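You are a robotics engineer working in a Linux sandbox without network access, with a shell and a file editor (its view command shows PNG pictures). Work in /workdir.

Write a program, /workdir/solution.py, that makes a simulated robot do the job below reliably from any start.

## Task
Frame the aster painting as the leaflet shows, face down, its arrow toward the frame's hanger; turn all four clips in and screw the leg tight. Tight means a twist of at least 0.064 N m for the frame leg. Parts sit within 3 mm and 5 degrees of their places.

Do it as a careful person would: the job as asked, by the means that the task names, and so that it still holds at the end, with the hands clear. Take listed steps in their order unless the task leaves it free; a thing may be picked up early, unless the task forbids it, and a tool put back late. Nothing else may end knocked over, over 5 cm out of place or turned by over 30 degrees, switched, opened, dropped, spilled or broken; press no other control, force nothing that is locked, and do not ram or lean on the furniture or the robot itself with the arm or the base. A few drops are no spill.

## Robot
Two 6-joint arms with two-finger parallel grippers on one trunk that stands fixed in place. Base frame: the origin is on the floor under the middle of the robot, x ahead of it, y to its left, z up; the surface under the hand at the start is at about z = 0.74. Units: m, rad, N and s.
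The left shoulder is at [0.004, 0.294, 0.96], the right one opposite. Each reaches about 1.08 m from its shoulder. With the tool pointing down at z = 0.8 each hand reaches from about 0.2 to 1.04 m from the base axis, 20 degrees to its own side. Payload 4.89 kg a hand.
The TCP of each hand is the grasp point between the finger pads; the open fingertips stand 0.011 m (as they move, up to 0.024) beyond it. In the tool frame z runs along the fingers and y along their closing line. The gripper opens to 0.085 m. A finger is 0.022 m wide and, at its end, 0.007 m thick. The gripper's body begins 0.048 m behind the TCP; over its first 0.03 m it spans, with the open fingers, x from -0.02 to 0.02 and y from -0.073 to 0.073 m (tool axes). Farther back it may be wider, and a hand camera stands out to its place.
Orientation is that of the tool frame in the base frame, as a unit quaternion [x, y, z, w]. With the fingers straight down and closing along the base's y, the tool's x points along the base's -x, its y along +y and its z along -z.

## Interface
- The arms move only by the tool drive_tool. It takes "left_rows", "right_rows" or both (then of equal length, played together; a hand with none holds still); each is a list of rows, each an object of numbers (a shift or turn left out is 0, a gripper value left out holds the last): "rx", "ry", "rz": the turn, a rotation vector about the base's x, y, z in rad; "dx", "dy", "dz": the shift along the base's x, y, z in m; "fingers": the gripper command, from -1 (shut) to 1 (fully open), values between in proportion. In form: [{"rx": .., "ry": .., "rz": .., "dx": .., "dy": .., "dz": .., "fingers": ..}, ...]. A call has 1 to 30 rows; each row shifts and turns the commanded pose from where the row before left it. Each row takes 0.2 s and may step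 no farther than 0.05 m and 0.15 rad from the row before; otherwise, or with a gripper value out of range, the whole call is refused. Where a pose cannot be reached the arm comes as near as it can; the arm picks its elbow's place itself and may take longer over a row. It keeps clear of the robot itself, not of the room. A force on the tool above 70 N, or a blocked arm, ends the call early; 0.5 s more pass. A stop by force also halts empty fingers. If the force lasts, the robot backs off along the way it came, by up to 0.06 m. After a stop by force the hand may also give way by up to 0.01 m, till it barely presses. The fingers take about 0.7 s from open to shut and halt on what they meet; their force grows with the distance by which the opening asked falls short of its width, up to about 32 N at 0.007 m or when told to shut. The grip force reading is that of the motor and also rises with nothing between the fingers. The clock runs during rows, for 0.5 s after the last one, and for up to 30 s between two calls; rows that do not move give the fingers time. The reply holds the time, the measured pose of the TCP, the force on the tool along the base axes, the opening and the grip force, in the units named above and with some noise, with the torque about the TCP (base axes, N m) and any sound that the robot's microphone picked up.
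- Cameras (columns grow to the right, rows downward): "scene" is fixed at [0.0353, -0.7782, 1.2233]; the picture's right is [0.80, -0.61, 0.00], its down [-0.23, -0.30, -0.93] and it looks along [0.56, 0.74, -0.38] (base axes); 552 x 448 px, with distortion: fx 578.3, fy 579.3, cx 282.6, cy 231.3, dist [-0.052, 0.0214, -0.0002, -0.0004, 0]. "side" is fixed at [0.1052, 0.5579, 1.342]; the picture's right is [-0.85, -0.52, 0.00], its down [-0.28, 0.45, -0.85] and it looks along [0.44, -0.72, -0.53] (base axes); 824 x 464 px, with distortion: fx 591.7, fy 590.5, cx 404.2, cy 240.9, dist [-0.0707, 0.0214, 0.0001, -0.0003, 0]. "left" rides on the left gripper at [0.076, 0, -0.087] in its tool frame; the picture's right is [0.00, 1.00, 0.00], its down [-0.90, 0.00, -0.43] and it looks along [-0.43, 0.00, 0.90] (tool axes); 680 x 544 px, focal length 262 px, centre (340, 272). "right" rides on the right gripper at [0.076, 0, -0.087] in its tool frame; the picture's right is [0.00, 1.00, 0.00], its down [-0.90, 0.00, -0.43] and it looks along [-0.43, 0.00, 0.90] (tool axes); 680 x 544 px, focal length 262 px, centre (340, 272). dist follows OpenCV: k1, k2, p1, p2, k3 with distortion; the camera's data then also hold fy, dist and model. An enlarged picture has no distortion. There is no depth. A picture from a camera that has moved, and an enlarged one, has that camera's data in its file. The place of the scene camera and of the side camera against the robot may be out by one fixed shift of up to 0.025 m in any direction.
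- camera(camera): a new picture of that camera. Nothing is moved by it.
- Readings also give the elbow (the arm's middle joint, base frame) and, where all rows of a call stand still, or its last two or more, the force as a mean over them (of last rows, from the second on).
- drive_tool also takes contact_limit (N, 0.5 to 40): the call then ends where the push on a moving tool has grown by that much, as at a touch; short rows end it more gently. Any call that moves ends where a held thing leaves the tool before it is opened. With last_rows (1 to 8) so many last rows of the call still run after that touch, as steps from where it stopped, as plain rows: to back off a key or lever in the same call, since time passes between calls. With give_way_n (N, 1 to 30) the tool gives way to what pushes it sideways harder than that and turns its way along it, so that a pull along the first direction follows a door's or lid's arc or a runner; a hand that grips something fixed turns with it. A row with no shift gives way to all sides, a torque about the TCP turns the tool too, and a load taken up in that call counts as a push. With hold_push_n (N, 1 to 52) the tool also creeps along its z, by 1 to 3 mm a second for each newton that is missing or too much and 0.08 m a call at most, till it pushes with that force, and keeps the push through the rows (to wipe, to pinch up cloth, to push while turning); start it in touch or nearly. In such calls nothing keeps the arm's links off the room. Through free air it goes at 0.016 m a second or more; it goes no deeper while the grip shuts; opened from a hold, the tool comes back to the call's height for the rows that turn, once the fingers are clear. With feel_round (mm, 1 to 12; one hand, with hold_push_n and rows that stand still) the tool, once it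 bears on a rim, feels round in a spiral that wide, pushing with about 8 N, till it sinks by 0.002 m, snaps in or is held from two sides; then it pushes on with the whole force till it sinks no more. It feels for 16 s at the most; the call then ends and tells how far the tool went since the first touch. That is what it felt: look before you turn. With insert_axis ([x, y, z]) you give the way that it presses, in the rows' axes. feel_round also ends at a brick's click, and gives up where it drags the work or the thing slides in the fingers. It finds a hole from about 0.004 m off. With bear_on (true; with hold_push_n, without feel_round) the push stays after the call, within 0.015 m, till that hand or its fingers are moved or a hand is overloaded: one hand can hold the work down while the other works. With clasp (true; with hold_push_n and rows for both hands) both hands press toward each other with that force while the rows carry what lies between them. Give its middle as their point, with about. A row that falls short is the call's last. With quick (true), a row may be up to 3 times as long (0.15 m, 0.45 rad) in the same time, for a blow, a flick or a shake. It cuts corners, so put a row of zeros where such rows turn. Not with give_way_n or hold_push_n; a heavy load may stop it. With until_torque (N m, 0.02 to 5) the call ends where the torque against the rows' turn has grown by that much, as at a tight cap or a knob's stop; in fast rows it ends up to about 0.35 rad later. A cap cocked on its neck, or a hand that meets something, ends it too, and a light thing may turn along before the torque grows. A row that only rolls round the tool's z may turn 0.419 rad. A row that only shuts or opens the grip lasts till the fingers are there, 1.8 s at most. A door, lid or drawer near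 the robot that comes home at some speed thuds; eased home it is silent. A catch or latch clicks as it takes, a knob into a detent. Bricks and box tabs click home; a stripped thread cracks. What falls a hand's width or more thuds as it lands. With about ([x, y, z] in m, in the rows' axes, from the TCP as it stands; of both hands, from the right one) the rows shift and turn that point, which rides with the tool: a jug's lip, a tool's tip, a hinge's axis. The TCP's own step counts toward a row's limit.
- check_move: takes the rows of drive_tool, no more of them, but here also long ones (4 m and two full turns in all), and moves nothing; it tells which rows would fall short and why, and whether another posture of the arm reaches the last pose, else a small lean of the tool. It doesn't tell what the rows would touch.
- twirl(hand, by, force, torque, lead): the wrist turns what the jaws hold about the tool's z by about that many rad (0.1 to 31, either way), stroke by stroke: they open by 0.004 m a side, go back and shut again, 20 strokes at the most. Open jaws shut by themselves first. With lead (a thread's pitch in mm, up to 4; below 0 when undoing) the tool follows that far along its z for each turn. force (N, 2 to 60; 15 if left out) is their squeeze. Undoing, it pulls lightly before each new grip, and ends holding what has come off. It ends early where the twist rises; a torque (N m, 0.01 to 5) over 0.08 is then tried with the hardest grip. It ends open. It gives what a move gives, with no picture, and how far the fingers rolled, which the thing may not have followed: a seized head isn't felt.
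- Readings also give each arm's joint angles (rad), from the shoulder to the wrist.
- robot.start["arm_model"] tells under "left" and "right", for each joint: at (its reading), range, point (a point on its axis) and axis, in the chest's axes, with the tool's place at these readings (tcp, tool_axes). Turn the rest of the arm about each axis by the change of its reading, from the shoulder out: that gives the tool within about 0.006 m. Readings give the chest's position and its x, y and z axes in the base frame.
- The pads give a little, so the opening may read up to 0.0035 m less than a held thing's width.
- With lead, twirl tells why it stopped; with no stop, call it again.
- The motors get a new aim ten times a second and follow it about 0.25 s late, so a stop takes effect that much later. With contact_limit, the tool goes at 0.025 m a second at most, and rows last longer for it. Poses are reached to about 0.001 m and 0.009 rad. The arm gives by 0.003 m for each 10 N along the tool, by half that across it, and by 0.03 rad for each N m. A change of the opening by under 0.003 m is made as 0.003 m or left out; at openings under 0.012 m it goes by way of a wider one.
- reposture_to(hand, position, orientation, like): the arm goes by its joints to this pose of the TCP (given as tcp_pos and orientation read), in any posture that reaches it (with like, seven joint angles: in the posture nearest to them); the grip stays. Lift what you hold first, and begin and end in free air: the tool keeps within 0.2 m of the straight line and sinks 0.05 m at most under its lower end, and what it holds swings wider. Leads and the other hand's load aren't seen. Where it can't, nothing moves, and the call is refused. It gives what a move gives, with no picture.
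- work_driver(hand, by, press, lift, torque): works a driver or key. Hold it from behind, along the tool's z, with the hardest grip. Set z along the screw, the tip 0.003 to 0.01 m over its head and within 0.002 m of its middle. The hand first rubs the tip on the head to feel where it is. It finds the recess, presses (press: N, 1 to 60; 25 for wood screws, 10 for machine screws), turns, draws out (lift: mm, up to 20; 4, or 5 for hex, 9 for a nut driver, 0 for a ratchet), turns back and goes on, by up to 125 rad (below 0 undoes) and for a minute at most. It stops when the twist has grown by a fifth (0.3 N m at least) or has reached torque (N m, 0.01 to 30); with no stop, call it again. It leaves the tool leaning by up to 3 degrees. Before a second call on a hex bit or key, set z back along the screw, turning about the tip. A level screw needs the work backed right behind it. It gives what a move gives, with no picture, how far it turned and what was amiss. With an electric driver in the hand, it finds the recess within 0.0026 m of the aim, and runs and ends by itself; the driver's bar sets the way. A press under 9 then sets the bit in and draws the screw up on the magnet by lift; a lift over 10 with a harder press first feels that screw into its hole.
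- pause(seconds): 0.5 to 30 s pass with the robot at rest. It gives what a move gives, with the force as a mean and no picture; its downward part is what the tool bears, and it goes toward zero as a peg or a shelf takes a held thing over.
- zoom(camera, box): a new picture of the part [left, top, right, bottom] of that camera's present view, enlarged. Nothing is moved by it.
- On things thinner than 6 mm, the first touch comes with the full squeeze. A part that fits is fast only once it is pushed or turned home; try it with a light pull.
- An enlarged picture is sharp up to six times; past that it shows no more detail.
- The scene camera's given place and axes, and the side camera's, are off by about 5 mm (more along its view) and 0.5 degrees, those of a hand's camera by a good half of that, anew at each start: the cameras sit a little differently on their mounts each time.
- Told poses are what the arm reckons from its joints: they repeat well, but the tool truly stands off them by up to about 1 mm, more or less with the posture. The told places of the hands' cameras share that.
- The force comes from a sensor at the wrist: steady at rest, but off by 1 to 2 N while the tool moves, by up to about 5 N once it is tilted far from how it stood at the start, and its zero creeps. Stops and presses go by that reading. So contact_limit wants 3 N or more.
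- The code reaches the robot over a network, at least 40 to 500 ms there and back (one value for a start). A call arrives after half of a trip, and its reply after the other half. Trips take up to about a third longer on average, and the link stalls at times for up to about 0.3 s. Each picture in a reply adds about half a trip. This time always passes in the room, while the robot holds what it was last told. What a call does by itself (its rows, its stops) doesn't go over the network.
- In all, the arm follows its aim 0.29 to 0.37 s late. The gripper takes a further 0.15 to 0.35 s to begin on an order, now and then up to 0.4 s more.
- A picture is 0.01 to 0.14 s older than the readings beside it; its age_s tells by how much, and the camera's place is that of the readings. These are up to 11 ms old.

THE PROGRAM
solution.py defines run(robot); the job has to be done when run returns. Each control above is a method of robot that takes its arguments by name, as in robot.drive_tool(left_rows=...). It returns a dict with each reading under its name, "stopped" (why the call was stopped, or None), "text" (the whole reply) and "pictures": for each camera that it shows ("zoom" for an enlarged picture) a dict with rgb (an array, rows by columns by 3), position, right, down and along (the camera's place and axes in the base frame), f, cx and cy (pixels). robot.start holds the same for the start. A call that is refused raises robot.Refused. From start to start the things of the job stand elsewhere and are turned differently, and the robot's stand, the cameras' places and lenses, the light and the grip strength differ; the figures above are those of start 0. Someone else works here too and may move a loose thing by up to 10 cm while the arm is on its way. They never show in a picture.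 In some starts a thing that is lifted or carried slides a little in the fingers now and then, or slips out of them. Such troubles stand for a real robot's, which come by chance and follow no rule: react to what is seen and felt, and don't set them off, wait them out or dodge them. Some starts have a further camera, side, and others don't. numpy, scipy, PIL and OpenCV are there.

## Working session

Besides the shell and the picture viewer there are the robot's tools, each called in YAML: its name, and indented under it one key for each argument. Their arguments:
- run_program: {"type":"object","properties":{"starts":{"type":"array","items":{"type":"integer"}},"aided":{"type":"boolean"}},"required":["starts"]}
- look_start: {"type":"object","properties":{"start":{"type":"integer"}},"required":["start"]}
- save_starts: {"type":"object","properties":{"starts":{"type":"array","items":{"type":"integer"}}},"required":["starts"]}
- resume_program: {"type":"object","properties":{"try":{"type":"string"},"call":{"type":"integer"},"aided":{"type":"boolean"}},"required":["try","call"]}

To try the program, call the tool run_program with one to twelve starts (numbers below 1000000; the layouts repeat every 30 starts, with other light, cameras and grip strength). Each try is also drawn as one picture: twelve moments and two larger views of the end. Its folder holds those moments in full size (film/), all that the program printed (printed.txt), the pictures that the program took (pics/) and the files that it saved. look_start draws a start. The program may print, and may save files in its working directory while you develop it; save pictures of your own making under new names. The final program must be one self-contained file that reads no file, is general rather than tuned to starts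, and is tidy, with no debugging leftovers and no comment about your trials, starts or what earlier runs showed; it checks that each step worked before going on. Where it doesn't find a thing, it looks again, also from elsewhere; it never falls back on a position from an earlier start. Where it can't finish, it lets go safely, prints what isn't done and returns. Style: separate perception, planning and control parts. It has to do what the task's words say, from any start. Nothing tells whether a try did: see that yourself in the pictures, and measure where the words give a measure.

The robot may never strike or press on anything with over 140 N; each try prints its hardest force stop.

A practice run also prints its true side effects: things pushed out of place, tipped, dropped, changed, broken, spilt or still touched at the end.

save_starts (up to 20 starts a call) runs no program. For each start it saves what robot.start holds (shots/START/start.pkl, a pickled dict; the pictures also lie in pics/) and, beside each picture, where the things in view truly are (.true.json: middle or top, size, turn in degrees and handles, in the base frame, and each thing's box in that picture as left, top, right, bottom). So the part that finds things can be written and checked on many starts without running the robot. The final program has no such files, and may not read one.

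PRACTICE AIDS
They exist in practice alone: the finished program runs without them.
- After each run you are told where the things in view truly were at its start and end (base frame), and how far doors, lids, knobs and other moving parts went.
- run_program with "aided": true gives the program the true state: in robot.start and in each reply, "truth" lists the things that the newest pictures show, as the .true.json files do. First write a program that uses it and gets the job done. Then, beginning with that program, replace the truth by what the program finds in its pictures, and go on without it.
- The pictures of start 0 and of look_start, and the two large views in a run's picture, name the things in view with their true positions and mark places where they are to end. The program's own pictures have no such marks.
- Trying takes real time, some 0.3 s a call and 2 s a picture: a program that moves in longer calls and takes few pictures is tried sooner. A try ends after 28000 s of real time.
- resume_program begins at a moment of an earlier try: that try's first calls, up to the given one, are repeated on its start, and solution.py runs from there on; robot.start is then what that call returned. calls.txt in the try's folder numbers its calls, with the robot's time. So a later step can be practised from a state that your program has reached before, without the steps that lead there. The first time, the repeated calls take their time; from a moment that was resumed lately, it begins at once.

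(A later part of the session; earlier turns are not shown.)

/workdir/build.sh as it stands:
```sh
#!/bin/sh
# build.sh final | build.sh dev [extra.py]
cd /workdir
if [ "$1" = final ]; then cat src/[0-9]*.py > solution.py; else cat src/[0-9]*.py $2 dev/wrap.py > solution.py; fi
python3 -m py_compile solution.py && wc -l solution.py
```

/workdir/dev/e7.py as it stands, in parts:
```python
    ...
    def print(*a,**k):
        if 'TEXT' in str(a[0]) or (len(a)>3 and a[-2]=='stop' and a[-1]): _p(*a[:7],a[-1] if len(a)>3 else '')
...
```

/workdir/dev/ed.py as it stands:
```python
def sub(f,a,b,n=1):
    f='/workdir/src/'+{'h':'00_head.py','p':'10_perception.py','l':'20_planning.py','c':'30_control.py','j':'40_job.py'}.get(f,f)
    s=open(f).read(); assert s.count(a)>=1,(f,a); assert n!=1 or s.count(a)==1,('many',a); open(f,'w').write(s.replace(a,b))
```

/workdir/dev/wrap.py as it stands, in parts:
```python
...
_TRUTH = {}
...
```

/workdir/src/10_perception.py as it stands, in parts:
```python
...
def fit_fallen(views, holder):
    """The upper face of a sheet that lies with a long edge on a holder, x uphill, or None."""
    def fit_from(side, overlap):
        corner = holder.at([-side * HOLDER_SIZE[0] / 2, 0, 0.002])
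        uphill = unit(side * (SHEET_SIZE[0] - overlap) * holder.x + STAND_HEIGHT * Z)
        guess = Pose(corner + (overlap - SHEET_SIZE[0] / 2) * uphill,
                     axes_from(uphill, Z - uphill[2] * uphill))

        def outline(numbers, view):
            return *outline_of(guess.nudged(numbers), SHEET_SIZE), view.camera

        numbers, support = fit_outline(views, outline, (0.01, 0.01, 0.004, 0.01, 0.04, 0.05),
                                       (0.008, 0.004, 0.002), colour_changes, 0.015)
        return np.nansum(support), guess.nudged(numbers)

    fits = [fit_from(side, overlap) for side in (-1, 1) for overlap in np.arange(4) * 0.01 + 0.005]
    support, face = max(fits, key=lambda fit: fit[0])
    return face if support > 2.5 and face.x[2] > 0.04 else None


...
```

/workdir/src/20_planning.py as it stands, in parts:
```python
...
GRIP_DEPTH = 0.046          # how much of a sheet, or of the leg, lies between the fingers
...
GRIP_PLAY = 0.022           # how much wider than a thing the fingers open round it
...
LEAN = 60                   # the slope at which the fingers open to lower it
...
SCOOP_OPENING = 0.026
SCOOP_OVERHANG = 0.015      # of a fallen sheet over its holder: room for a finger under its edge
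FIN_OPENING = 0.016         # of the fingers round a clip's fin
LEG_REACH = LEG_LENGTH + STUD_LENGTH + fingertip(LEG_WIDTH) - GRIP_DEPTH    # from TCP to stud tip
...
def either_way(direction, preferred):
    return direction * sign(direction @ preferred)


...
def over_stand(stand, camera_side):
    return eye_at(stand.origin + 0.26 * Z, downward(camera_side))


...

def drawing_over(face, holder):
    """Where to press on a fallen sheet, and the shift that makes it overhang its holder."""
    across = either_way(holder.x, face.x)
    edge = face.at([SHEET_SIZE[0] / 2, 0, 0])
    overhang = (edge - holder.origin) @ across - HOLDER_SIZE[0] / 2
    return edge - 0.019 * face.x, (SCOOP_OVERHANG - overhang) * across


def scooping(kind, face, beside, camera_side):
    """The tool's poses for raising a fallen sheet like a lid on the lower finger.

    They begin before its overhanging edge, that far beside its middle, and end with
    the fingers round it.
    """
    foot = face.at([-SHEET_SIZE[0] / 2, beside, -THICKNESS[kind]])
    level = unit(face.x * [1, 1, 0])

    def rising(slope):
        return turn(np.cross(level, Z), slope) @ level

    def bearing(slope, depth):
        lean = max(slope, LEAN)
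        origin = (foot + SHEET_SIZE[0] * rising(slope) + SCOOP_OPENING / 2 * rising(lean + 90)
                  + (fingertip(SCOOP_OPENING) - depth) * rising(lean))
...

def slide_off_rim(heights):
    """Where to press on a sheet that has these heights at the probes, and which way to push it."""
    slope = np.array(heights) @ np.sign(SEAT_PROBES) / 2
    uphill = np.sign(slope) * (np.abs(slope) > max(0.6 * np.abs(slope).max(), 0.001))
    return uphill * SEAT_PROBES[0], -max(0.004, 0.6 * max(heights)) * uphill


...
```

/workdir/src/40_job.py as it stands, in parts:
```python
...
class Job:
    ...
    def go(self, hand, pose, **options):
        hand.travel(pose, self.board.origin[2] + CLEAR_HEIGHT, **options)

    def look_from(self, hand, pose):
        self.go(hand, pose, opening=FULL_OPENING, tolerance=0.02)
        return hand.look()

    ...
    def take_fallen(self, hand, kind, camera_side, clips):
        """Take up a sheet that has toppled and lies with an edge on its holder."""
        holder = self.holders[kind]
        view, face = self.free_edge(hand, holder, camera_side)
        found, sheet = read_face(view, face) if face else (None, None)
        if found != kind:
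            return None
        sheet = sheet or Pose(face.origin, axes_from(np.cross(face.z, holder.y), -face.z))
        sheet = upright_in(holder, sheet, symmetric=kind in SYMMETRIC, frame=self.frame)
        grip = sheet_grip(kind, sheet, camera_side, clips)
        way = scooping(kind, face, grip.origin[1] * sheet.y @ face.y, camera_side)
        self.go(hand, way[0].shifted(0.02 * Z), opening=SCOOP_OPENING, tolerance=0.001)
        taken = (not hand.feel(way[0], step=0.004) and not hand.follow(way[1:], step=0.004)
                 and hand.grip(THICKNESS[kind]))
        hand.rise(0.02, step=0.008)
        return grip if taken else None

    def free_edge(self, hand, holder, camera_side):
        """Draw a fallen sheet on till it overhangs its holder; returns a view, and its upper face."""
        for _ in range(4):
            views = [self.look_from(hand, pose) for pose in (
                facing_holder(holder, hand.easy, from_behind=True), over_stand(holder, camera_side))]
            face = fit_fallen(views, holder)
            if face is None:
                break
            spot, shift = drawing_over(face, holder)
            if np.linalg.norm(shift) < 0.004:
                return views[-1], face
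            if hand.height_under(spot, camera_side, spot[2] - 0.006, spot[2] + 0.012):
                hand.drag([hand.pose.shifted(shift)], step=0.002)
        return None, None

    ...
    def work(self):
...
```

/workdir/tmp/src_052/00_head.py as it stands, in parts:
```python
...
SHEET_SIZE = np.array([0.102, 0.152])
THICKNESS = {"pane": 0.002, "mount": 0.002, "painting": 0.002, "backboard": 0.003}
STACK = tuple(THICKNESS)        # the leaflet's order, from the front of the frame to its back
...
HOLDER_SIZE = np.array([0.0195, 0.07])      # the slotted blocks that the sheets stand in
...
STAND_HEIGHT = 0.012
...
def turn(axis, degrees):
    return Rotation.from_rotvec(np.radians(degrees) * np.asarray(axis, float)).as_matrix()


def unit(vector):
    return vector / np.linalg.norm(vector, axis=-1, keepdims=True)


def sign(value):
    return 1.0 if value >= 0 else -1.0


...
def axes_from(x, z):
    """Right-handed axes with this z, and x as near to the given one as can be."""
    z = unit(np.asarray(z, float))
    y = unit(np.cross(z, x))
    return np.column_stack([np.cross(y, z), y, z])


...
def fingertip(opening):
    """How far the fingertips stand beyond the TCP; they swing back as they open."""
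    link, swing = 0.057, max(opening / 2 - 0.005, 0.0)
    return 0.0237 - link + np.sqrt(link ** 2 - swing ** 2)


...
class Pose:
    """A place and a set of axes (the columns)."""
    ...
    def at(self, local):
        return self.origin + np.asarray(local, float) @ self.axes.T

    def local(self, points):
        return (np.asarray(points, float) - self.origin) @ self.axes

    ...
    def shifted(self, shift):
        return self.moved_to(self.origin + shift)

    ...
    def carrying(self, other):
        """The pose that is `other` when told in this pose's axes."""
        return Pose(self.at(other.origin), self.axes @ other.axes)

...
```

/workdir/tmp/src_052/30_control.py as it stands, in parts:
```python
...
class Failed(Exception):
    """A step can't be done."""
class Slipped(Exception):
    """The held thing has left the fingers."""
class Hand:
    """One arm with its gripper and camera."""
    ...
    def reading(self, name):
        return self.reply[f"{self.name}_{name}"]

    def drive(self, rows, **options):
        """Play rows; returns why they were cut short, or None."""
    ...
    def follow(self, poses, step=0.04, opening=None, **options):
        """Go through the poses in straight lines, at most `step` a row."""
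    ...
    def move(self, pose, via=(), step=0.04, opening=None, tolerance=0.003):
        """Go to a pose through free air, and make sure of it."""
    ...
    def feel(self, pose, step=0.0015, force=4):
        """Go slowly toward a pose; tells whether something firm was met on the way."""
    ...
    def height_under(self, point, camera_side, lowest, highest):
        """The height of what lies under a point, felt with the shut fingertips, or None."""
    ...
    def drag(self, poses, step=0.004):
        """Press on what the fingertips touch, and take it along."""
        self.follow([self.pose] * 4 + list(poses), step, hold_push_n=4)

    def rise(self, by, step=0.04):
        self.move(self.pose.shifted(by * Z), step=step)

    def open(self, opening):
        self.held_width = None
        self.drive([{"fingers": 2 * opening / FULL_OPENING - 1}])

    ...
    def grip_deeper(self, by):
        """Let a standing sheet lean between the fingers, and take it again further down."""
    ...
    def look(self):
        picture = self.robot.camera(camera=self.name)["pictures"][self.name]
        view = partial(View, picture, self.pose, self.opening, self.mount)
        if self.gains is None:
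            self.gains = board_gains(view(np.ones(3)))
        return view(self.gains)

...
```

View /workdir/runs/057_start0/film.png

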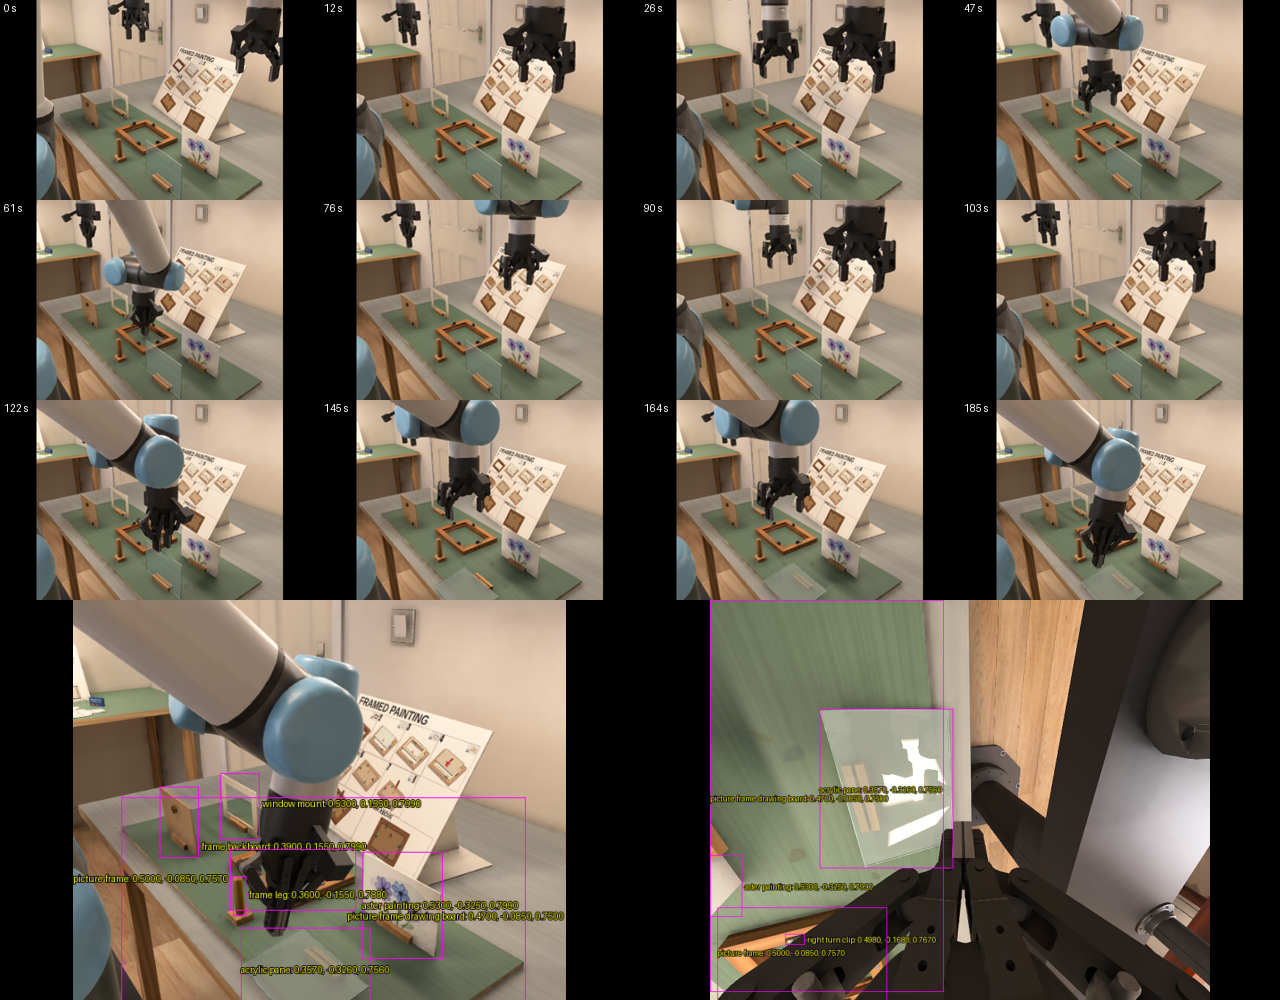

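```bash
cd /workdir; cat > dev/x_step.py <<'E'
def dev_run(robot):
    hand = Hand(robot, 'right')
    face = Pose(np.array([366.1, -324.7, 759.7]) / 1e3, axes_from(np.array([0.987, -0.017, 0.16]), np.array([-0.16, -0.007, 0.987])))
    way = scooping('pane', face, 0.0, either_way(Y, hand.easy))
    for k, p in enumerate(way[1:]):
        hand.follow([p], step=0.004)
        if k in (0, 1, 2, 4, 6, 8, 10, 12, 15, 16):
            rep = robot.camera(camera='right')
            t = _TRUTH['acrylic pane']
            print(k, (hand.pose.origin * 1e3).round(1), t['centre'], t['tilt'], t['foot_top_z'])
E
./build.sh dev dev/x_step.py
```

```text
1560 solution.py
```

resume_program:
  try: "057_start0"
  call: 84
  aided: true

```text
start 0: the program ran to its end; ended at 200 s after 27 calls; force stops 0; side effects: none; picture: runs/058_start0/film.png
truly, at the start (base frame, m): acrylic pane middle [0.395, -0.325, 0.799], turned -90.0 degrees; window mount middle [0.53, 0.155, 0.799], turned -90.0 degrees; aster painting middle [0.53, -0.325, 0.799], turned -90.0 degrees; frame backboard middle [0.391, 0.155, 0.799], turned -90.0 degrees; frame leg middle [0.36, -0.155, 0.788], turned -90.0 degrees; left turn clip middle [0.502, -0.002, 0.767], turned to 0.0 degrees (shut 0.0, open 90.0); far turn clip middle [0.558, -0.053, 0.767], turned to 0.0 degrees (shut 0.0, open 90.0); picture frame leaflet middle [0.768, -0.059, 0.873], turned -99.0 degrees; picture frame middle [0.5, -0.085, 0.757], turned -90.0 degrees; picture frame drawing board middle [0.47, -0.085, 0.75], turned -90.0 degrees; near turn clip middle [0.442, -0.133, 0.767], turned to 0.0 degrees (shut 0.0, open 90.0); right turn clip middle [0.498, -0.168, 0.767], turned to 0.0 degrees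 (shut 0.0, open 90.0)
truly, at the end (base frame, m): acrylic pane middle [0.356, -0.326, 0.756], turned -90.0 degrees; window mount middle [0.53, 0.155, 0.799], turned -90.0 degrees; aster painting middle [0.53, -0.325, 0.799], turned -90.0 degrees; frame backboard middle [0.39, 0.155, 0.799], turned -90.0 degrees; frame leg middle [0.36, -0.155, 0.788], turned -90.0 degrees; near turn clip middle [0.442, -0.134, 0.767], turned to 0.0 degrees (shut 0.0, open 90.0); right turn clip middle [0.498, -0.168, 0.767], turned to 0.0 degrees (shut 0.0, open 90.0); picture frame drawing board middle [0.47, -0.085, 0.75], turned -90.0 degrees; picture frame middle [0.5, -0.085, 0.757], turned -90.0 degrees; far turn clip middle [0.558, -0.053, 0.767], turned to 0.0 degrees (shut 0.0, open 90.0); left turn clip middle [0.503, -0.002, 0.767], turned to 0.0 degrees (shut 0.0, open 90.0)
truly, parts that move: left turn clip turns from 0 (shut) to 90 (open) degrees: 0 at the start, 0 to 0 on the way, 0 at the end; far turn clip turns from 0 (shut) to 90 (open) degrees: 0 at the start, 0 to 0 on the way, 0 at the end; near turn clip turns from 0 (shut) to 90 (open) degrees: 0 at the start, 0 to 0 on the way, 0 at the end; right turn clip turns from 0 (shut) to 90 (open) degrees: 0 at the start, 0 to 0 on the way, 0 at the end
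0 [ 409.5 -325.9  782.7] [0.364, -0.326, 0.757] 10 [0.747, 0.767]
1 [ 408.4 -324.8  790.2] [0.361, -0.325, 0.758] 13 [0.746, 0.77]
2 [ 405.4 -325.4  798.3] [0.356, -0.326, 0.756] 10 [0.745, 0.766]
4 [ 400.2 -324.8  812.4] [0.356, -0.326, 0.756] 10 [0.745, 0.766]
6 [ 391.6 -324.9  826. ] [0.356, -0.326, 0.756] 10 [0.745, 0.766]
8 [ 382.7 -324.5  837.6] [0.356, -0.326, 0.756] 10 [0.745, 0.766]
10 [ 370.  -324.4  847.9] [0.356, -0.326, 0.756] 10 [0.745, 0.766]
12 [ 356.2 -325.   856.3] [0.356, -0.326, 0.756] 10 [0.745, 0.766]
15 [ 330.8 -323.9  863. ] [0.356, -0.326, 0.756] 10 [0.745, 0.766]
16 [ 324.2 -324.3  839.7] [0.356, -0.326, 0.756] 10 [0.745, 0.766]
```

```bash
cd /workdir; cat > dev/x_step.py <<'E'
def dev_run(robot):
    hand = Hand(robot, 'right')
    face = Pose(np.array([366.1, -324.7, 759.7]) / 1e3, axes_from(np.array([0.987, -0.017, 0.16]), np.array([-0.16, -0.007, 0.987])))
    way = scooping('pane', face, 0.0, either_way(Y, hand.easy))
    def show(k):
        robot.camera(camera='right')
        t = _TRUTH['acrylic pane']
        print(k, (hand.pose.origin * 1e3).round(1), hand.reading('contact_force'), round(hand.opening * 1e3, 1), hand.reading('grasp_force'), t['centre'], t['tilt'], t['foot_top_z'])
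    hand.follow([way[1]], step=0.004); show('under')
    hand.open(0.0); show('shut')
    for k in range(7):
        hand.follow([hand.pose.shifted(0.014 * Z - 0.002 * X)], step=0.004); show(k)
E
./build.sh dev dev/x_step.py
```

```text
1562 solution.py
```

resume_program:
  try: "057_start0"
  call: 84
  aided: true

```text
start 0: the program ran to its end; ended at 189 s after 18 calls; force stops 0; side effects: frame glass is still touched; picture: runs/059_start0/film.png
truly, at the start (base frame, m): acrylic pane middle [0.395, -0.325, 0.799], turned -90.0 degrees; window mount middle [0.53, 0.155, 0.799], turned -90.0 degrees; aster painting middle [0.53, -0.325, 0.799], turned -90.0 degrees; frame backboard middle [0.391, 0.155, 0.799], turned -90.0 degrees; frame leg middle [0.36, -0.155, 0.788], turned -90.0 degrees; left turn clip middle [0.502, -0.002, 0.767], turned to 0.0 degrees (shut 0.0, open 90.0); far turn clip middle [0.558, -0.053, 0.767], turned to 0.0 degrees (shut 0.0, open 90.0); picture frame leaflet middle [0.768, -0.059, 0.873], turned -99.0 degrees; picture frame middle [0.5, -0.085, 0.757], turned -90.0 degrees; picture frame drawing board middle [0.47, -0.085, 0.75], turned -90.0 degrees; near turn clip middle [0.442, -0.133, 0.767], turned to 0.0 degrees (shut 0.0, open 90.0); right turn clip middle [0.498, -0.168, 0.767], turned to 0.0 degrees (shut 0.0, open 90.0)
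truly, at the end (base frame, m): acrylic pane middle [0.363, -0.326, 0.823], turned -90.0 degrees; window mount middle [0.53, 0.155, 0.799], turned -90.0 degrees; aster painting middle [0.53, -0.325, 0.799], turned -90.0 degrees; frame backboard middle [0.39, 0.155, 0.799], turned -90.0 degrees; frame leg middle [0.36, -0.155, 0.788], turned -90.0 degrees; right turn clip middle [0.497, -0.168, 0.767], turned to 0.0 degrees (shut 0.0, open 90.0); near turn clip middle [0.442, -0.133, 0.767], turned to 0.0 degrees (shut 0.0, open 90.0); picture frame drawing board middle [0.47, -0.085, 0.75], turned -90.0 degrees; picture frame middle [0.5, -0.085, 0.757], turned -90.0 degrees; far turn clip middle [0.558, -0.054, 0.767], turned to 0.0 degrees (shut 0.0, open 90.0); left turn clip middle [0.502, -0.002, 0.767], turned to 0.0 degrees (shut 0.0, open 90.0)
truly, parts that move: left turn clip turns from 0 (shut) to 90 (open) degrees: 0 at the start, 0 to 0 on the way, 0 at the end; far turn clip turns from 0 (shut) to 90 (open) degrees: 0 at the start, 0 to 0 on the way, 0 at the end; near turn clip turns from 0 (shut) to 90 (open) degrees: 0 at the start, 0 to 0 on the way, 0 at the end; right turn clip turns from 0 (shut) to 90 (open) degrees: 0 at the start, 0 to 0 on the way, 0 at the end
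under [ 409.5 -325.9  782.7] [1.4, 2.2, 0.2] 26.0 0.1 [0.364, -0.326, 0.757] 10 [0.747, 0.767]
shut [ 410.1 -325.8  784.4] [1.7, 1.6, 6.3] 9.7 32.3 [0.356, -0.326, 0.758] 13 [0.745, 0.77]
0 [ 406.5 -325.3  797.2] [-1.0, 1.6, 2.8] 7.2 31.8 [0.354, -0.326, 0.763] 22 [0.743, 0.784]
1 [ 404.3 -325.5  810.6] [-1.4, 2.1, 1.5] 5.5 29.3 [0.355, -0.326, 0.77] 31 [0.743, 0.797]
2 [ 403.  -325.6  824.3] [-1.1, 2.4, 0.9] 4.4 27.9 [0.357, -0.326, 0.779] 38 [0.746, 0.811]
3 [ 401.2 -325.7  839.2] [0.7, 1.8, 1.0] 3.2 27.0 [0.361, -0.326, 0.787] 49 [0.748, 0.826]
4 [ 399.5 -325.6  853.1] [1.5, 2.1, 0.5] 2.1 25.5 [0.366, -0.326, 0.796] 60 [0.751, 0.84]
5 [ 397.5 -325.5  867.1] [1.1, 1.6, -0.5] 2.1 25.4 [0.364, -0.326, 0.81] 60 [0.765, 0.854]
6 [ 395.8 -325.5  880.6] [1.6, 2.1, 1.0] 2.1 25.6 [0.363, -0.326, 0.823] 60 [0.778, 0.868]
```

```bash
cd /workdir/dev; cp ../tmp/src_052/20_planning.py ../src/20_planning.py; python3 - <<'E'
from ed import sub
sub('l','''FIN_OPENING = 0.016 ''','''OVERHANG = 0.014            # of a fallen sheet over its holder: room for a finger under its edge
FIN_OPENING = 0.016 ''')
sub('l','''def slide_off_rim(heights):''','''def drawing_over(face, holder):
    """Where to press on a fallen sheet, and the shift that makes it overhang its holder."""
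    across = either_way(holder.x, face.x)
    edge = face.at([SHEET_SIZE[0] / 2, 0, 0])
    overhang = (edge - holder.origin) @ across - HOLDER_SIZE[0] / 2
    return edge - 0.019 * face.x, (OVERHANG - overhang) * across


def pinching(face, gripping, opening, board):
    """The tool's poses before and round a fallen sheet's overhanging edge, one finger under it.

    `gripping` gives the place along the edge and the camera's side.
    """
    edge = face.at([SHEET_SIZE[0] / 2, face.local(gripping.origin)[1], 0])
    level = unit(face.x * [1, 1, 0])
    finger, _, pad_normal = (turn(np.cross(level, Z), LEAN) @ axes_from(level, Z)).T
    tip = np.append(edge[:2], board.origin[2] + 0.005) - 0.007 * level
    pose = Pose(tip + opening / 2 * pad_normal + fingertip(opening) * finger,
                axes_from(either_way(face.y, gripping.x), -finger))
    return pose.shifted(0.011 * level), pose


def slide_off_rim(heights):''')
sub('j','''        way = scooping(kind, face, grip.origin[1] * sheet.y @ face.y, camera_side)
        self.go(hand, way[0].shifted(0.02 * Z), opening=SCOOP_OPENING, tolerance=0.001)
        taken = (not hand.feel(way[0], step=0.004) and not hand.follow(way[1:], step=0.004)
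                 and hand.grip(THICKNESS[kind]))
        hand.rise(0.02, step=0.008)
        return grip if taken else None
''','''        standing = sheet.carrying(grip).shifted(-0.03 * either_way(holder.x, face.x))

        # Pinched at its edge and raised, the sheet swings in between the fingers.
        opening = THICKNESS[kind] + GRIP_PLAY
        before, round_edge = pinching(face, standing, opening, self.board)
        self.go(hand, before.shifted(0.02 * Z), opening=opening, tolerance=0.001)
        hand.feel(before, step=0.004)
        hand.follow([round_edge], step=0.004)
        hand.open(0.0)
        hand.rise(SHEET_SIZE[0], step=0.005)
        if not hand.grip(THICKNESS[kind]):
            return None
        hand.move(standing.shifted((GRIP_DEPTH + 0.005) * Z), step=0.01)
        hand.feel(standing, force=7)
        hand.grip_deeper(hand.pose.origin[2] - standing.origin[2])
        hand.rise(STAND_HEIGHT + 0.008, step=0.008)
        return grip
''')
E
cat > x_fall.py <<'E'
TRACED = ('fit_fallen', 'read_face', 'fit_standing', 'drawing_over', 'fit_wooden_top')
_NAMES = {'pane': 'acrylic pane', 'mount': 'window mount', 'painting': 'aster painting', 'backboard': 'frame backboard'}
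def dev_run(robot):
    job = Job(robot)
    standing = Job.take_standing
    rng = np.random.default_rng(int(abs(robot.start['left_tcp_pos'][0] * 1e4 + robot.start['right_tcp_pos'][1] * 1e5)))
    done = set()
    def take_standing(self, hand, kind, camera_side, clips):
        grip = standing(self, hand, kind, camera_side, clips)
        if grip and kind not in done:
            done.add(kind)
            side = sign(rng.uniform(-1, 1))
            across = side * either_way(self.holders[kind].x, X)
            hand.move(hand.pose.shifted(0.0045 * across), step=0.004, tolerance=0.001)
            hand.feel(hand.pose.shifted(-0.012 * Z))
            hand.open(0.03)
            hand.follow([hand.pose.shifted(0.008 * across + 0.02 * Z), hand.pose.shifted(0.015 * across + 0.06 * Z)], step=0.008)
            hand.look()
            t = _TRUTH[_NAMES[kind]]
            print(kind, 'toppled at call', robot.n, ((np.array(t['centre']) - self.holders[kind].origin) * 1e3).round(0), t.get('tilt'))
            raise Slipped()
        return grip
    Job.take_standing = take_standing
    job.turn_clips = job.fit_leg = lambda: None
    job.work()
E
cd ..; ./build.sh dev dev/x_fall.py
```

```text
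1575 solution.py
```

run_program:
  starts: [0,1,2,7]
  aided: true

```text
start 0: the program ran to its end; ended at 410 s after 208 calls; force stops 0; side effects: none; picture: runs/060_start0/film.png
truly, at the start (base frame, m): acrylic pane middle [0.395, -0.325, 0.799], turned -90.0 degrees; window mount middle [0.53, 0.155, 0.799], turned -90.0 degrees; aster painting middle [0.53, -0.325, 0.799], turned -90.0 degrees; frame backboard middle [0.391, 0.155, 0.799], turned -90.0 degrees; frame leg middle [0.36, -0.155, 0.788], turned -90.0 degrees; left turn clip middle [0.502, -0.002, 0.767], turned to 0.0 degrees (shut 0.0, open 90.0); far turn clip middle [0.558, -0.053, 0.767], turned to 0.0 degrees (shut 0.0, open 90.0); picture frame leaflet middle [0.768, -0.059, 0.873], turned -99.0 degrees; picture frame middle [0.5, -0.085, 0.757], turned -90.0 degrees; picture frame drawing board middle [0.47, -0.085, 0.75], turned -90.0 degrees; near turn clip middle [0.442, -0.133, 0.767], turned to 0.0 degrees (shut 0.0, open 90.0); right turn clip middle [0.498, -0.168, 0.767], turned to 0.0 degrees (shut 0.0, open 90.0)
truly, at the end (base frame, m): acrylic pane middle [0.332, -0.325, 0.749], turned -89.0 degrees; window mount middle [0.53, 0.155, 0.799], turned -90.0 degrees; aster painting middle [0.53, -0.325, 0.799], turned -90.0 degrees; frame backboard middle [0.39, 0.155, 0.799], turned -90.0 degrees; frame leg middle [0.36, -0.155, 0.788], turned -90.0 degrees; right turn clip middle [0.498, -0.168, 0.767], turned to 0.0 degrees (shut 0.0, open 90.0); left turn clip middle [0.503, -0.002, 0.767], turned to 0.0 degrees (shut 0.0, open 90.0); near turn clip middle [0.442, -0.134, 0.767], turned to 0.0 degrees (shut 0.0, open 90.0); far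 turn clip middle [0.558, -0.053, 0.767], turned to 0.0 degrees (shut 0.0, open 90.0)
truly, parts that move: left turn clip turns from 0 (shut) to 90 (open) degrees: 0 at the start, 0 to 0 on the way, 0 at the end; far turn clip turns from 0 (shut) to 90 (open) degrees: 0 at the start, 0 to 0 on the way, 0 at the end; near turn clip turns from 0 (shut) to 90 (open) degrees: 0 at the start, 0 to 0 on the way, 0 at the end; right turn clip turns from 0 (shut) to 90 (open) degrees: 0 at the start, 0 to 0 on the way, 0 at the end
pane toppled at call 70 [-63.  -2. -11.] 0
The pane has slipped.
Stopped: the pane can't be brought into the frame. Not done: laying in the pane, laying in the mount, laying in the painting, laying in the backboard, turning the clips in, screwing the leg on.

start 1: the program ran to its end; ended at 472 s after 240 calls; force stops 0; side effects: none; picture: runs/060_start1/film.png
truly, at the start (base frame, m): acrylic pane middle [0.345, -0.275, 0.799], turned -90.0 degrees; window mount middle [0.48, 0.205, 0.799], turned -90.0 degrees; aster painting middle [0.48, -0.275, 0.799], turned -90.0 degrees; frame backboard middle [0.341, 0.205, 0.799], turned -90.0 degrees; frame leg middle [0.31, -0.105, 0.788], turned -90.0 degrees; picture frame leaflet middle [0.709, 0.033, 0.873], turned -90.0 degrees; left turn clip middle [0.452, 0.048, 0.767], turned to 0.0 degrees (shut 0.0, open 90.0); far turn clip middle [0.508, -0.003, 0.767], turned to 0.0 degrees (shut 0.0, open 90.0); picture frame middle [0.45, -0.035, 0.757], turned -90.0 degrees; picture frame drawing board middle [0.42, -0.035, 0.75], turned -90.0 degrees; right turn clip middle [0.448, -0.118, 0.767], turned to 0.0 degrees (shut 0.0, open 90.0); near turn clip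 middle [0.392, -0.083, 0.767], turned to 0.0 degrees (shut 0.0, open 90.0)
truly, at the end (base frame, m): acrylic pane middle [0.302, -0.278, 0.749], turned -88.0 degrees; window mount middle [0.487, 0.208, 0.799], turned -88.0 degrees; aster painting middle [0.501, -0.272, 0.799], turned -88.0 degrees; frame backboard middle [0.347, 0.204, 0.799], turned -88.0 degrees; frame leg middle [0.326, -0.107, 0.788], turned -88.0 degrees; left turn clip middle [0.464, 0.05, 0.767], turned to 0.0 degrees (shut 0.0, open 90.0); right turn clip middle [0.464, -0.116, 0.767], turned to 0.0 degrees (shut 0.0, open 90.0); near turn clip middle [0.408, -0.083, 0.767], turned to 0.0 degrees (shut 0.0, open 90.0); far turn clip middle [0.521, 0.001, 0.767], turned to 0.0 degrees (shut 0.0, open 90.0)
truly, parts that move: left turn clip turns from 0 (shut) to 90 (open) degrees: 0 at the start, 0 to 0 on the way, 0 at the end; far turn clip turns from 0 (shut) to 90 (open) degrees: 0 at the start, 0 to 0 on the way, 0 at the end; right turn clip turns from 0 (shut) to 90 (open) degrees: 0 at the start, 0 to 0 on the way, 0 at the end; near turn clip turns from 0 (shut) to 90 (open) degrees: 0 at the start, 0 to 0 on the way, 0 at the end
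pane toppled at call 70 [-64.  -1. -11.] 0
The pane has slipped.
Stopped: the pane can't be brought into the frame. Not done: laying in the pane, laying in the mount, laying in the painting, laying in the backboard, turning the clips in, screwing the leg on.

start 2: the program ran to its end; ended at 460 s after 207 calls; force stops 0; side effects: none; picture: runs/060_start2/film.png
truly, at the start (base frame, m): acrylic pane middle [0.295, -0.225, 0.799], turned -90.0 degrees; window mount middle [0.43, 0.255, 0.799], turned -90.0 degrees; aster painting middle [0.43, -0.225, 0.799], turned -90.0 degrees; frame backboard middle [0.291, 0.255, 0.799], turned -90.0 degrees; frame leg middle [0.26, -0.055, 0.788], turned -90.0 degrees; picture frame leaflet middle [0.663, 0.143, 0.873], turned -94.0 degrees; left turn clip middle [0.402, 0.098, 0.767], turned to 0.0 degrees (shut 0.0, open 90.0); right turn clip middle [0.398, -0.068, 0.767], turned to 0.0 degrees (shut 0.0, open 90.0); far turn clip middle [0.458, 0.047, 0.767], turned to 0.0 degrees (shut 0.0, open 90.0); near turn clip middle [0.342, -0.033, 0.767], turned to 0.0 degrees (shut 0.0, open 90.0); picture frame middle [0.4, 0.015, 0.757], turned -90.0 degrees; picture frame drawing board middle [0.37, 0.015, 0.75], turned -90.0 degrees
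truly, at the end (base frame, m): acrylic pane middle [0.356, -0.225, 0.749], turned -90.0 degrees; window mount middle [0.43, 0.255, 0.799], turned -90.0 degrees; aster painting middle [0.43, -0.225, 0.799], turned -90.0 degrees; frame backboard middle [0.29, 0.255, 0.799], turned -90.0 degrees; frame leg middle [0.26, -0.055, 0.788], turned -90.0 degrees; right turn clip middle [0.398, -0.068, 0.767], turned to 0.0 degrees (shut 0.0, open 90.0); left turn clip middle [0.403, 0.098, 0.767], turned to 0.0 degrees (shut 0.0, open 90.0); near turn clip middle [0.342, -0.033, 0.767], turned to 0.0 degrees (shut 0.0, open 90.0); picture frame leaflet middle [0.663, 0.143, 0.873], turned -94.0 degrees; far turn clip middle [0.458, 0.047, 0.767], turned to 0.0 degrees (shut 0.0, open 90.0)
truly, parts that move: left turn clip turns from 0 (shut) to 90 (open) degrees: 0 at the start, 0 to 0 on the way, 0 at the end; right turn clip turns from 0 (shut) to 90 (open) degrees: 0 at the start, 0 to 0 on the way, 0 at the end; far turn clip turns from 0 (shut) to 90 (open) degrees: 0 at the start, 0 to 0 on the way, 0 at the end; near turn clip turns from 0 (shut) to 90 (open) degrees: 0 at the start, 0 to 0 on the way, 0 at the end
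pane toppled at call 69 [ 60.  -1. -11.] 180
The pane has slipped.
Stopped: the pane can't be brought into the frame. Not done: laying in the pane, laying in the mount, laying in the painting, laying in the backboard, turning the clips in, screwing the leg on.

start 7: the program ran to its end; ended at 400 s after 207 calls; force stops 0; side effects: none; picture: runs/060_start7/film.png
truly, at the start (base frame, m): acrylic pane middle [0.395, -0.225, 0.799], turned -90.0 degrees; window mount middle [0.53, 0.255, 0.799], turned -90.0 degrees; aster painting middle [0.53, -0.225, 0.799], turned -90.0 degrees; frame backboard middle [0.391, 0.255, 0.799], turned -90.0 degrees; frame leg middle [0.36, -0.055, 0.788], turned -90.0 degrees; left turn clip middle [0.502, 0.098, 0.767], turned to 0.0 degrees (shut 0.0, open 90.0); far turn clip middle [0.558, 0.047, 0.767], turned to 0.0 degrees (shut 0.0, open 90.0); picture frame middle [0.5, 0.015, 0.757], turned -90.0 degrees; picture frame drawing board middle [0.47, 0.015, 0.75], turned -90.0 degrees; right turn clip middle [0.498, -0.068, 0.767], turned to 0.0 degrees (shut 0.0, open 90.0); near turn clip middle [0.442, -0.033, 0.767], turned to 0.0 degrees (shut 0.0, open 90.0); picture frame leaflet middle [0.784, -0.068, 0.873], turned -78.0 degrees
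truly, at the end (base frame, m): acrylic pane middle [0.331, -0.225, 0.749], turned -90.0 degrees; window mount middle [0.53, 0.255, 0.799], turned -90.0 degrees; aster painting middle [0.53, -0.225, 0.799], turned -90.0 degrees; frame backboard middle [0.39, 0.255, 0.799], turned -90.0 degrees; frame leg middle [0.36, -0.055, 0.788], turned -90.0 degrees; left turn clip middle [0.503, 0.098, 0.767], turned to 0.0 degrees (shut 0.0, open 90.0); right turn clip middle [0.498, -0.068, 0.767], turned to 0.0 degrees (shut 0.0, open 90.0); near turn clip middle [0.442, -0.033, 0.767], turned to 0.0 degrees (shut 0.0, open 90.0); far turn clip middle [0.558, 0.047, 0.767], turned to 0.0 degrees (shut 0.0, open 90.0)
truly, parts that move: left turn clip turns from 0 (shut) to 90 (open) degrees: 0 at the start, 0 to 0 on the way, 0 at the end; far turn clip turns from 0 (shut) to 90 (open) degrees: 0 at the start, 0 to 0 on the way, 0 at the end; right turn clip turns from 0 (shut) to 90 (open) degrees: 0 at the start, 0 to 0 on the way, 0 at the end; near turn clip turns from 0 (shut) to 90 (open) degrees: 0 at the start, 0 to 0 on the way, 0 at the end
pane toppled at call 69 [-63.   0. -11.] 0
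The pane has slipped.
Stopped: the pane can't be brought into the frame. Not done: laying in the pane, laying in the mount, laying in the painting, laying in the backboard, turning the clips in, screwing the leg on.
```

```bash
cd /workdir; cat > dev/lg.sh <<'E'
#!/bin/sh
sed -E 's/ M\[[^]]*\]//; s/stopped in row.*changed.*/TOUCH/; s/lay_in>//; s/<genexpr>>//; s/lay_down>stand_in_frame/sif/; s/take_sheet>//; s/<listcomp>//; s/take_fallen/tf/; s/ q7 [-0-9.]*//' /workdir/runs/$1/log.txt | grep -v "T [a-z]* turn\|T picture\|T frame leg\| camer$" | cut -c1-200
E
chmod +x dev/lg.sh; dev/lg.sh 060_start1 | awk '/^70 |^71 /{f=1} f' | grep -v "survey\|inspect\|fit_standing\|measure_stand" | head -70
```

```text
    = fit_wooden_top P([ 344.7 -274.2  760. ] x[ 1.    -0.002  0.   ] z[0. 0. 1.])
77 tf>free_edge drive r t152 p[ 425.  -218.3  963.4] F[0.2, -0.2, 0.4] gap 84.8/0
79 tf>free_edge drive r t155 p[ 344.1 -198.4  932.9] F[0.9, 0.3, 0.5] gap 84.8/0
    = fit_fallen P([ 282.  -274.7  750.5] x[0.999 0.01  0.042] z[-0.042  0.006  0.999])
    = drawing_over [[ 0.3139 -0.2744  0.7518], [ 0.0355 -0.      0.    ]]
81 tf>free_edge drive r t159 p[ 313.6 -274.2  787.5] F[0.3, 0.5, 0.3] gap 0.0/31
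82 tf>free_edge drive r t162 p[ 314.4 -273.7  773.7] F[0.4, 0.2, 0.8] gap 0.0/33 || TOUCH
83 tf>free_edge drive r t163 p[ 314.4 -273.7  773.7] F[0.3, 0.0, 0.9] gap 0.0/33 || TOUCH
    = height 0.7500
84 tf>free_edge drive r t169 p[ 347.4 -274.2  778.5] F[-6.9, -0.2, 3.1] gap 0.0/30
85 tf>free_edge drive r t172 p[ 427.4 -217.5  962.3] F[0.2, -0.5, 0.0] gap 85.2/0
      T acrylic pane [0.299, -0.277, 0.749] -88.0 0
      T window mount [0.486, 0.208, 0.799] -89.0 90
      T aster painting [0.498, -0.272, 0.799] -89.0 90
      T frame backboard [0.346, 0.204, 0.799] -89.0 92
87 tf>free_edge drive r t174 p[ 344.7 -198.6  933.1] F[0.1, -0.2, 0.2] gap 85.2/0
    = fit_fallen P([ 299.6 -276.3  750.9] x[0.998 0.034 0.052] z[-0.052  0.007  0.999])
    = drawing_over [[ 0.3315 -0.2752  0.7525], [ 0.0179 -0.      0.    ]]
89 tf>free_edge drive r t178 p[ 331.4 -274.5  788.6] F[0.1, 0.2, 0.3] gap 0.0/33
90 tf>free_edge drive r t181 p[ 331.7 -276.   773.9] F[0.4, 0.0, 0.2] gap 0.0/33 || TOUCH
91 tf>free_edge drive r t183 p[ 331.7 -276.   773.9] F[0.9, 0.2, 0.7] gap 0.0/33 || TOUCH
    = height 0.7502
92 tf>free_edge drive r t186 p[ 345.7 -276.2  776.2] F[-14.0, -1.0, 9.5] gap 0.0/33
93 tf>free_edge drive r t189 p[ 427.9 -218.1  960.9] F[0.3, -0.1, 0.0] gap 85.2/0
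      T acrylic pane [0.302, -0.278, 0.749] -88.0 0
      T window mount [0.487, 0.208, 0.799] -88.0 90
      T aster painting [0.501, -0.272, 0.799] -88.0 90
      T frame backboard [0.347, 0.204, 0.799] -88.0 92
95 tf>free_edge drive r t191 p[ 345.2 -197.8  933.5] F[0.7, 0.0, 0.6] gap 85.2/0
    = fit_fallen None
    = read_face [mount, P([487.7 208.6 799. ] x[0.013 0.    1.   ] z[-0.999 -0.035  0.013])]
    = read_face [backboard, P([349.7 204.2 798.9] x[-0.046 -0.002  0.999] z[-0.998 -0.035 -0.046])]
    = read_face [painting, P([ 501.  -271.3  799. ] x[-0.01 -0.   -1.  ] z[ 0.999  0.035 -0.01 ])]
    = fit_wooden_top None
131 tf>free_edge drive r t261 p[ 424.6 -217.3  963. ] F[0.1, 0.0, 0.3] gap 85.2/0
133 tf>free_edge drive r t264 p[ 344.4 -198.2  932.8] F[0.7, 0.2, 0.2] gap 85.2/0
    = fit_fallen None
    = read_face [mount, P([487.6 208.7 799. ] x[0.012 0.    1.   ] z[-0.999 -0.035  0.012])]
    = read_face [backboard, P([349.6 204.4 798.9] x[-0.046 -0.002  0.999] z[-0.998 -0.035 -0.046])]
    = read_face [painting, P([ 501.2 -271.2  799. ] x[-0.013 -0.    -1.   ] z[ 0.999  0.035 -0.013])]
    = fit_wooden_top None
169 tf>free_edge drive r t334 p[ 424.3 -218.3  963.2] F[-0.1, 0.3, -0.2] gap 85.2/0
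171 tf>free_edge drive r t336 p[ 345.2 -197.6  933.4] F[0.2, -0.4, 0.1] gap 85.2/0
    = fit_fallen None
    = read_face [mount, P([487.6 208.6 799. ] x[0.012 0.    1.   ] z[-0.999 -0.035  0.012])]
    = read_face [backboard, P([349.8 204.1 799. ] x[-0.044 -0.002  0.999] z[-0.998 -0.035 -0.044])]
    = read_face [painting, P([ 501.2 -271.3  799. ] x[-0.014 -0.    -1.   ] z[ 0.999  0.035 -0.014])]
    = fit_wooden_top None
207 tf>free_edge drive r t406 p[ 424.9 -217.7  963. ] F[-0.3, -0.6, 0.0] gap 85.2/0
209 tf>free_edge drive r t408 p[ 344.7 -198.8  933.2] F[0.1, -0.1, 0.2] gap 85.2/0
    = fit_fallen None
    = read_face [mount, P([487.6 208.7 799. ] x[0.012 0.    1.   ] z[-0.999 -0.035  0.012])]
    = read_face [backboard, P([349.7 204.4 798.9] x[-0.045 -0.002  0.999] z[-0.998 -0.035 -0.045])]
    = read_face [painting, P([ 501.1 -271.3  799. ] x[-0.012 -0.    -1.   ] z[ 0.999  0.035 -0.012])]
239 withdraw>park drive l t468 p[ 424.9  315.5 1048.4] F[0.4, 0.6, 0.8] gap 85.2/0
240 withdraw>park drive r t472 p[ 424.6 -385.  1047.8] F[0.3, 0.1, 0.3] gap 85.2/0
```

```bash
cd /workdir/dev; python3 - <<'E'
from ed import sub
sub('j','''            if hand.height_under(spot, camera_side, spot[2] - 0.006, spot[2] + 0.012):
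                hand.drag([hand.pose.shifted(shift)], step=0.002)
''','''            top = self.board.origin[2] + STAND_HEIGHT
            if hand.height_under(spot, camera_side, top - 0.006, top + 0.015) is None:
                break       # it lies flat
            hand.drag([hand.pose.shifted(shift)], step=0.002)
''')
sub('p',"    return face if support > 2.5 and face.x[2] > 0.04 else None","    return face if support > 2.5 else None")
E
cat > x_fall.py <<'E'
TRACED = ('fit_fallen', 'read_face', 'fit_standing', 'drawing_over', 'fit_wooden_top')
_NAMES = {'pane': 'acrylic pane', 'mount': 'window mount', 'painting': 'aster painting', 'backboard': 'frame backboard'}
def dev_run(robot):
    job = Job(robot)
    standing, survey = Job.take_standing, Job.survey
    rng = np.random.default_rng(int(abs(robot.start['left_tcp_pos'][0] * 1e4 + robot.start['right_tcp_pos'][1] * 1e5)) + SEED)
    todo = {k: 2 for k in STACK if rng.uniform() < {'pane': 0.6, 'mount': 0.7}.get(k, 1.0)}
    def take_standing(self, hand, kind, camera_side, clips):
        grip = standing(self, hand, kind, camera_side, clips)
        if grip and todo.get(kind):
            todo[kind] -= 1
            up, side = rng.uniform(0.012, 0.035), -hand.side
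            rows = [dict(dz=up / 2, dx=sign(rng.uniform(-1, 1)) * rng.uniform(0.0004, 0.0009))] * 2 + [dict(dz=(0.054 - up) / 2, fingers=-0.85), dict(dz=(0.054 - up) / 2)]
            rows += [{}] * int(rng.integers(0, 3)) + [dict(dy=0.022 * side, dx=-0.003, rz=0.05 * side)] * 3
            hand.held_width = None
            hand.drive(rows)
            n = robot.n
            self.look_from(hand, over_stand(self.holders[kind], camera_side))
            t = _TRUTH[_NAMES[kind]]
            print(kind, 'call', n, ((np.array(t['centre']) - self.holders[kind].origin) * 1e3).round(0), t.get('tilt'))
            if abs(t['tilt'] - 90) > 10: todo[kind] = 0
            raise Slipped()
        return grip
    count = [0]
    def survey2(self):
        count[0] += 1
        if count[0] > 2: raise Failed('dev: no more surveys')
        if count[0] == 1: survey(self)
    Job.take_standing, Job.survey = take_standing, survey2
    job.turn_clips = job.fit_leg = lambda: None
    job.work()
SEED = 0
E
cd ..; ./build.sh dev dev/x_fall.py
```

```text
1584 solution.py
```

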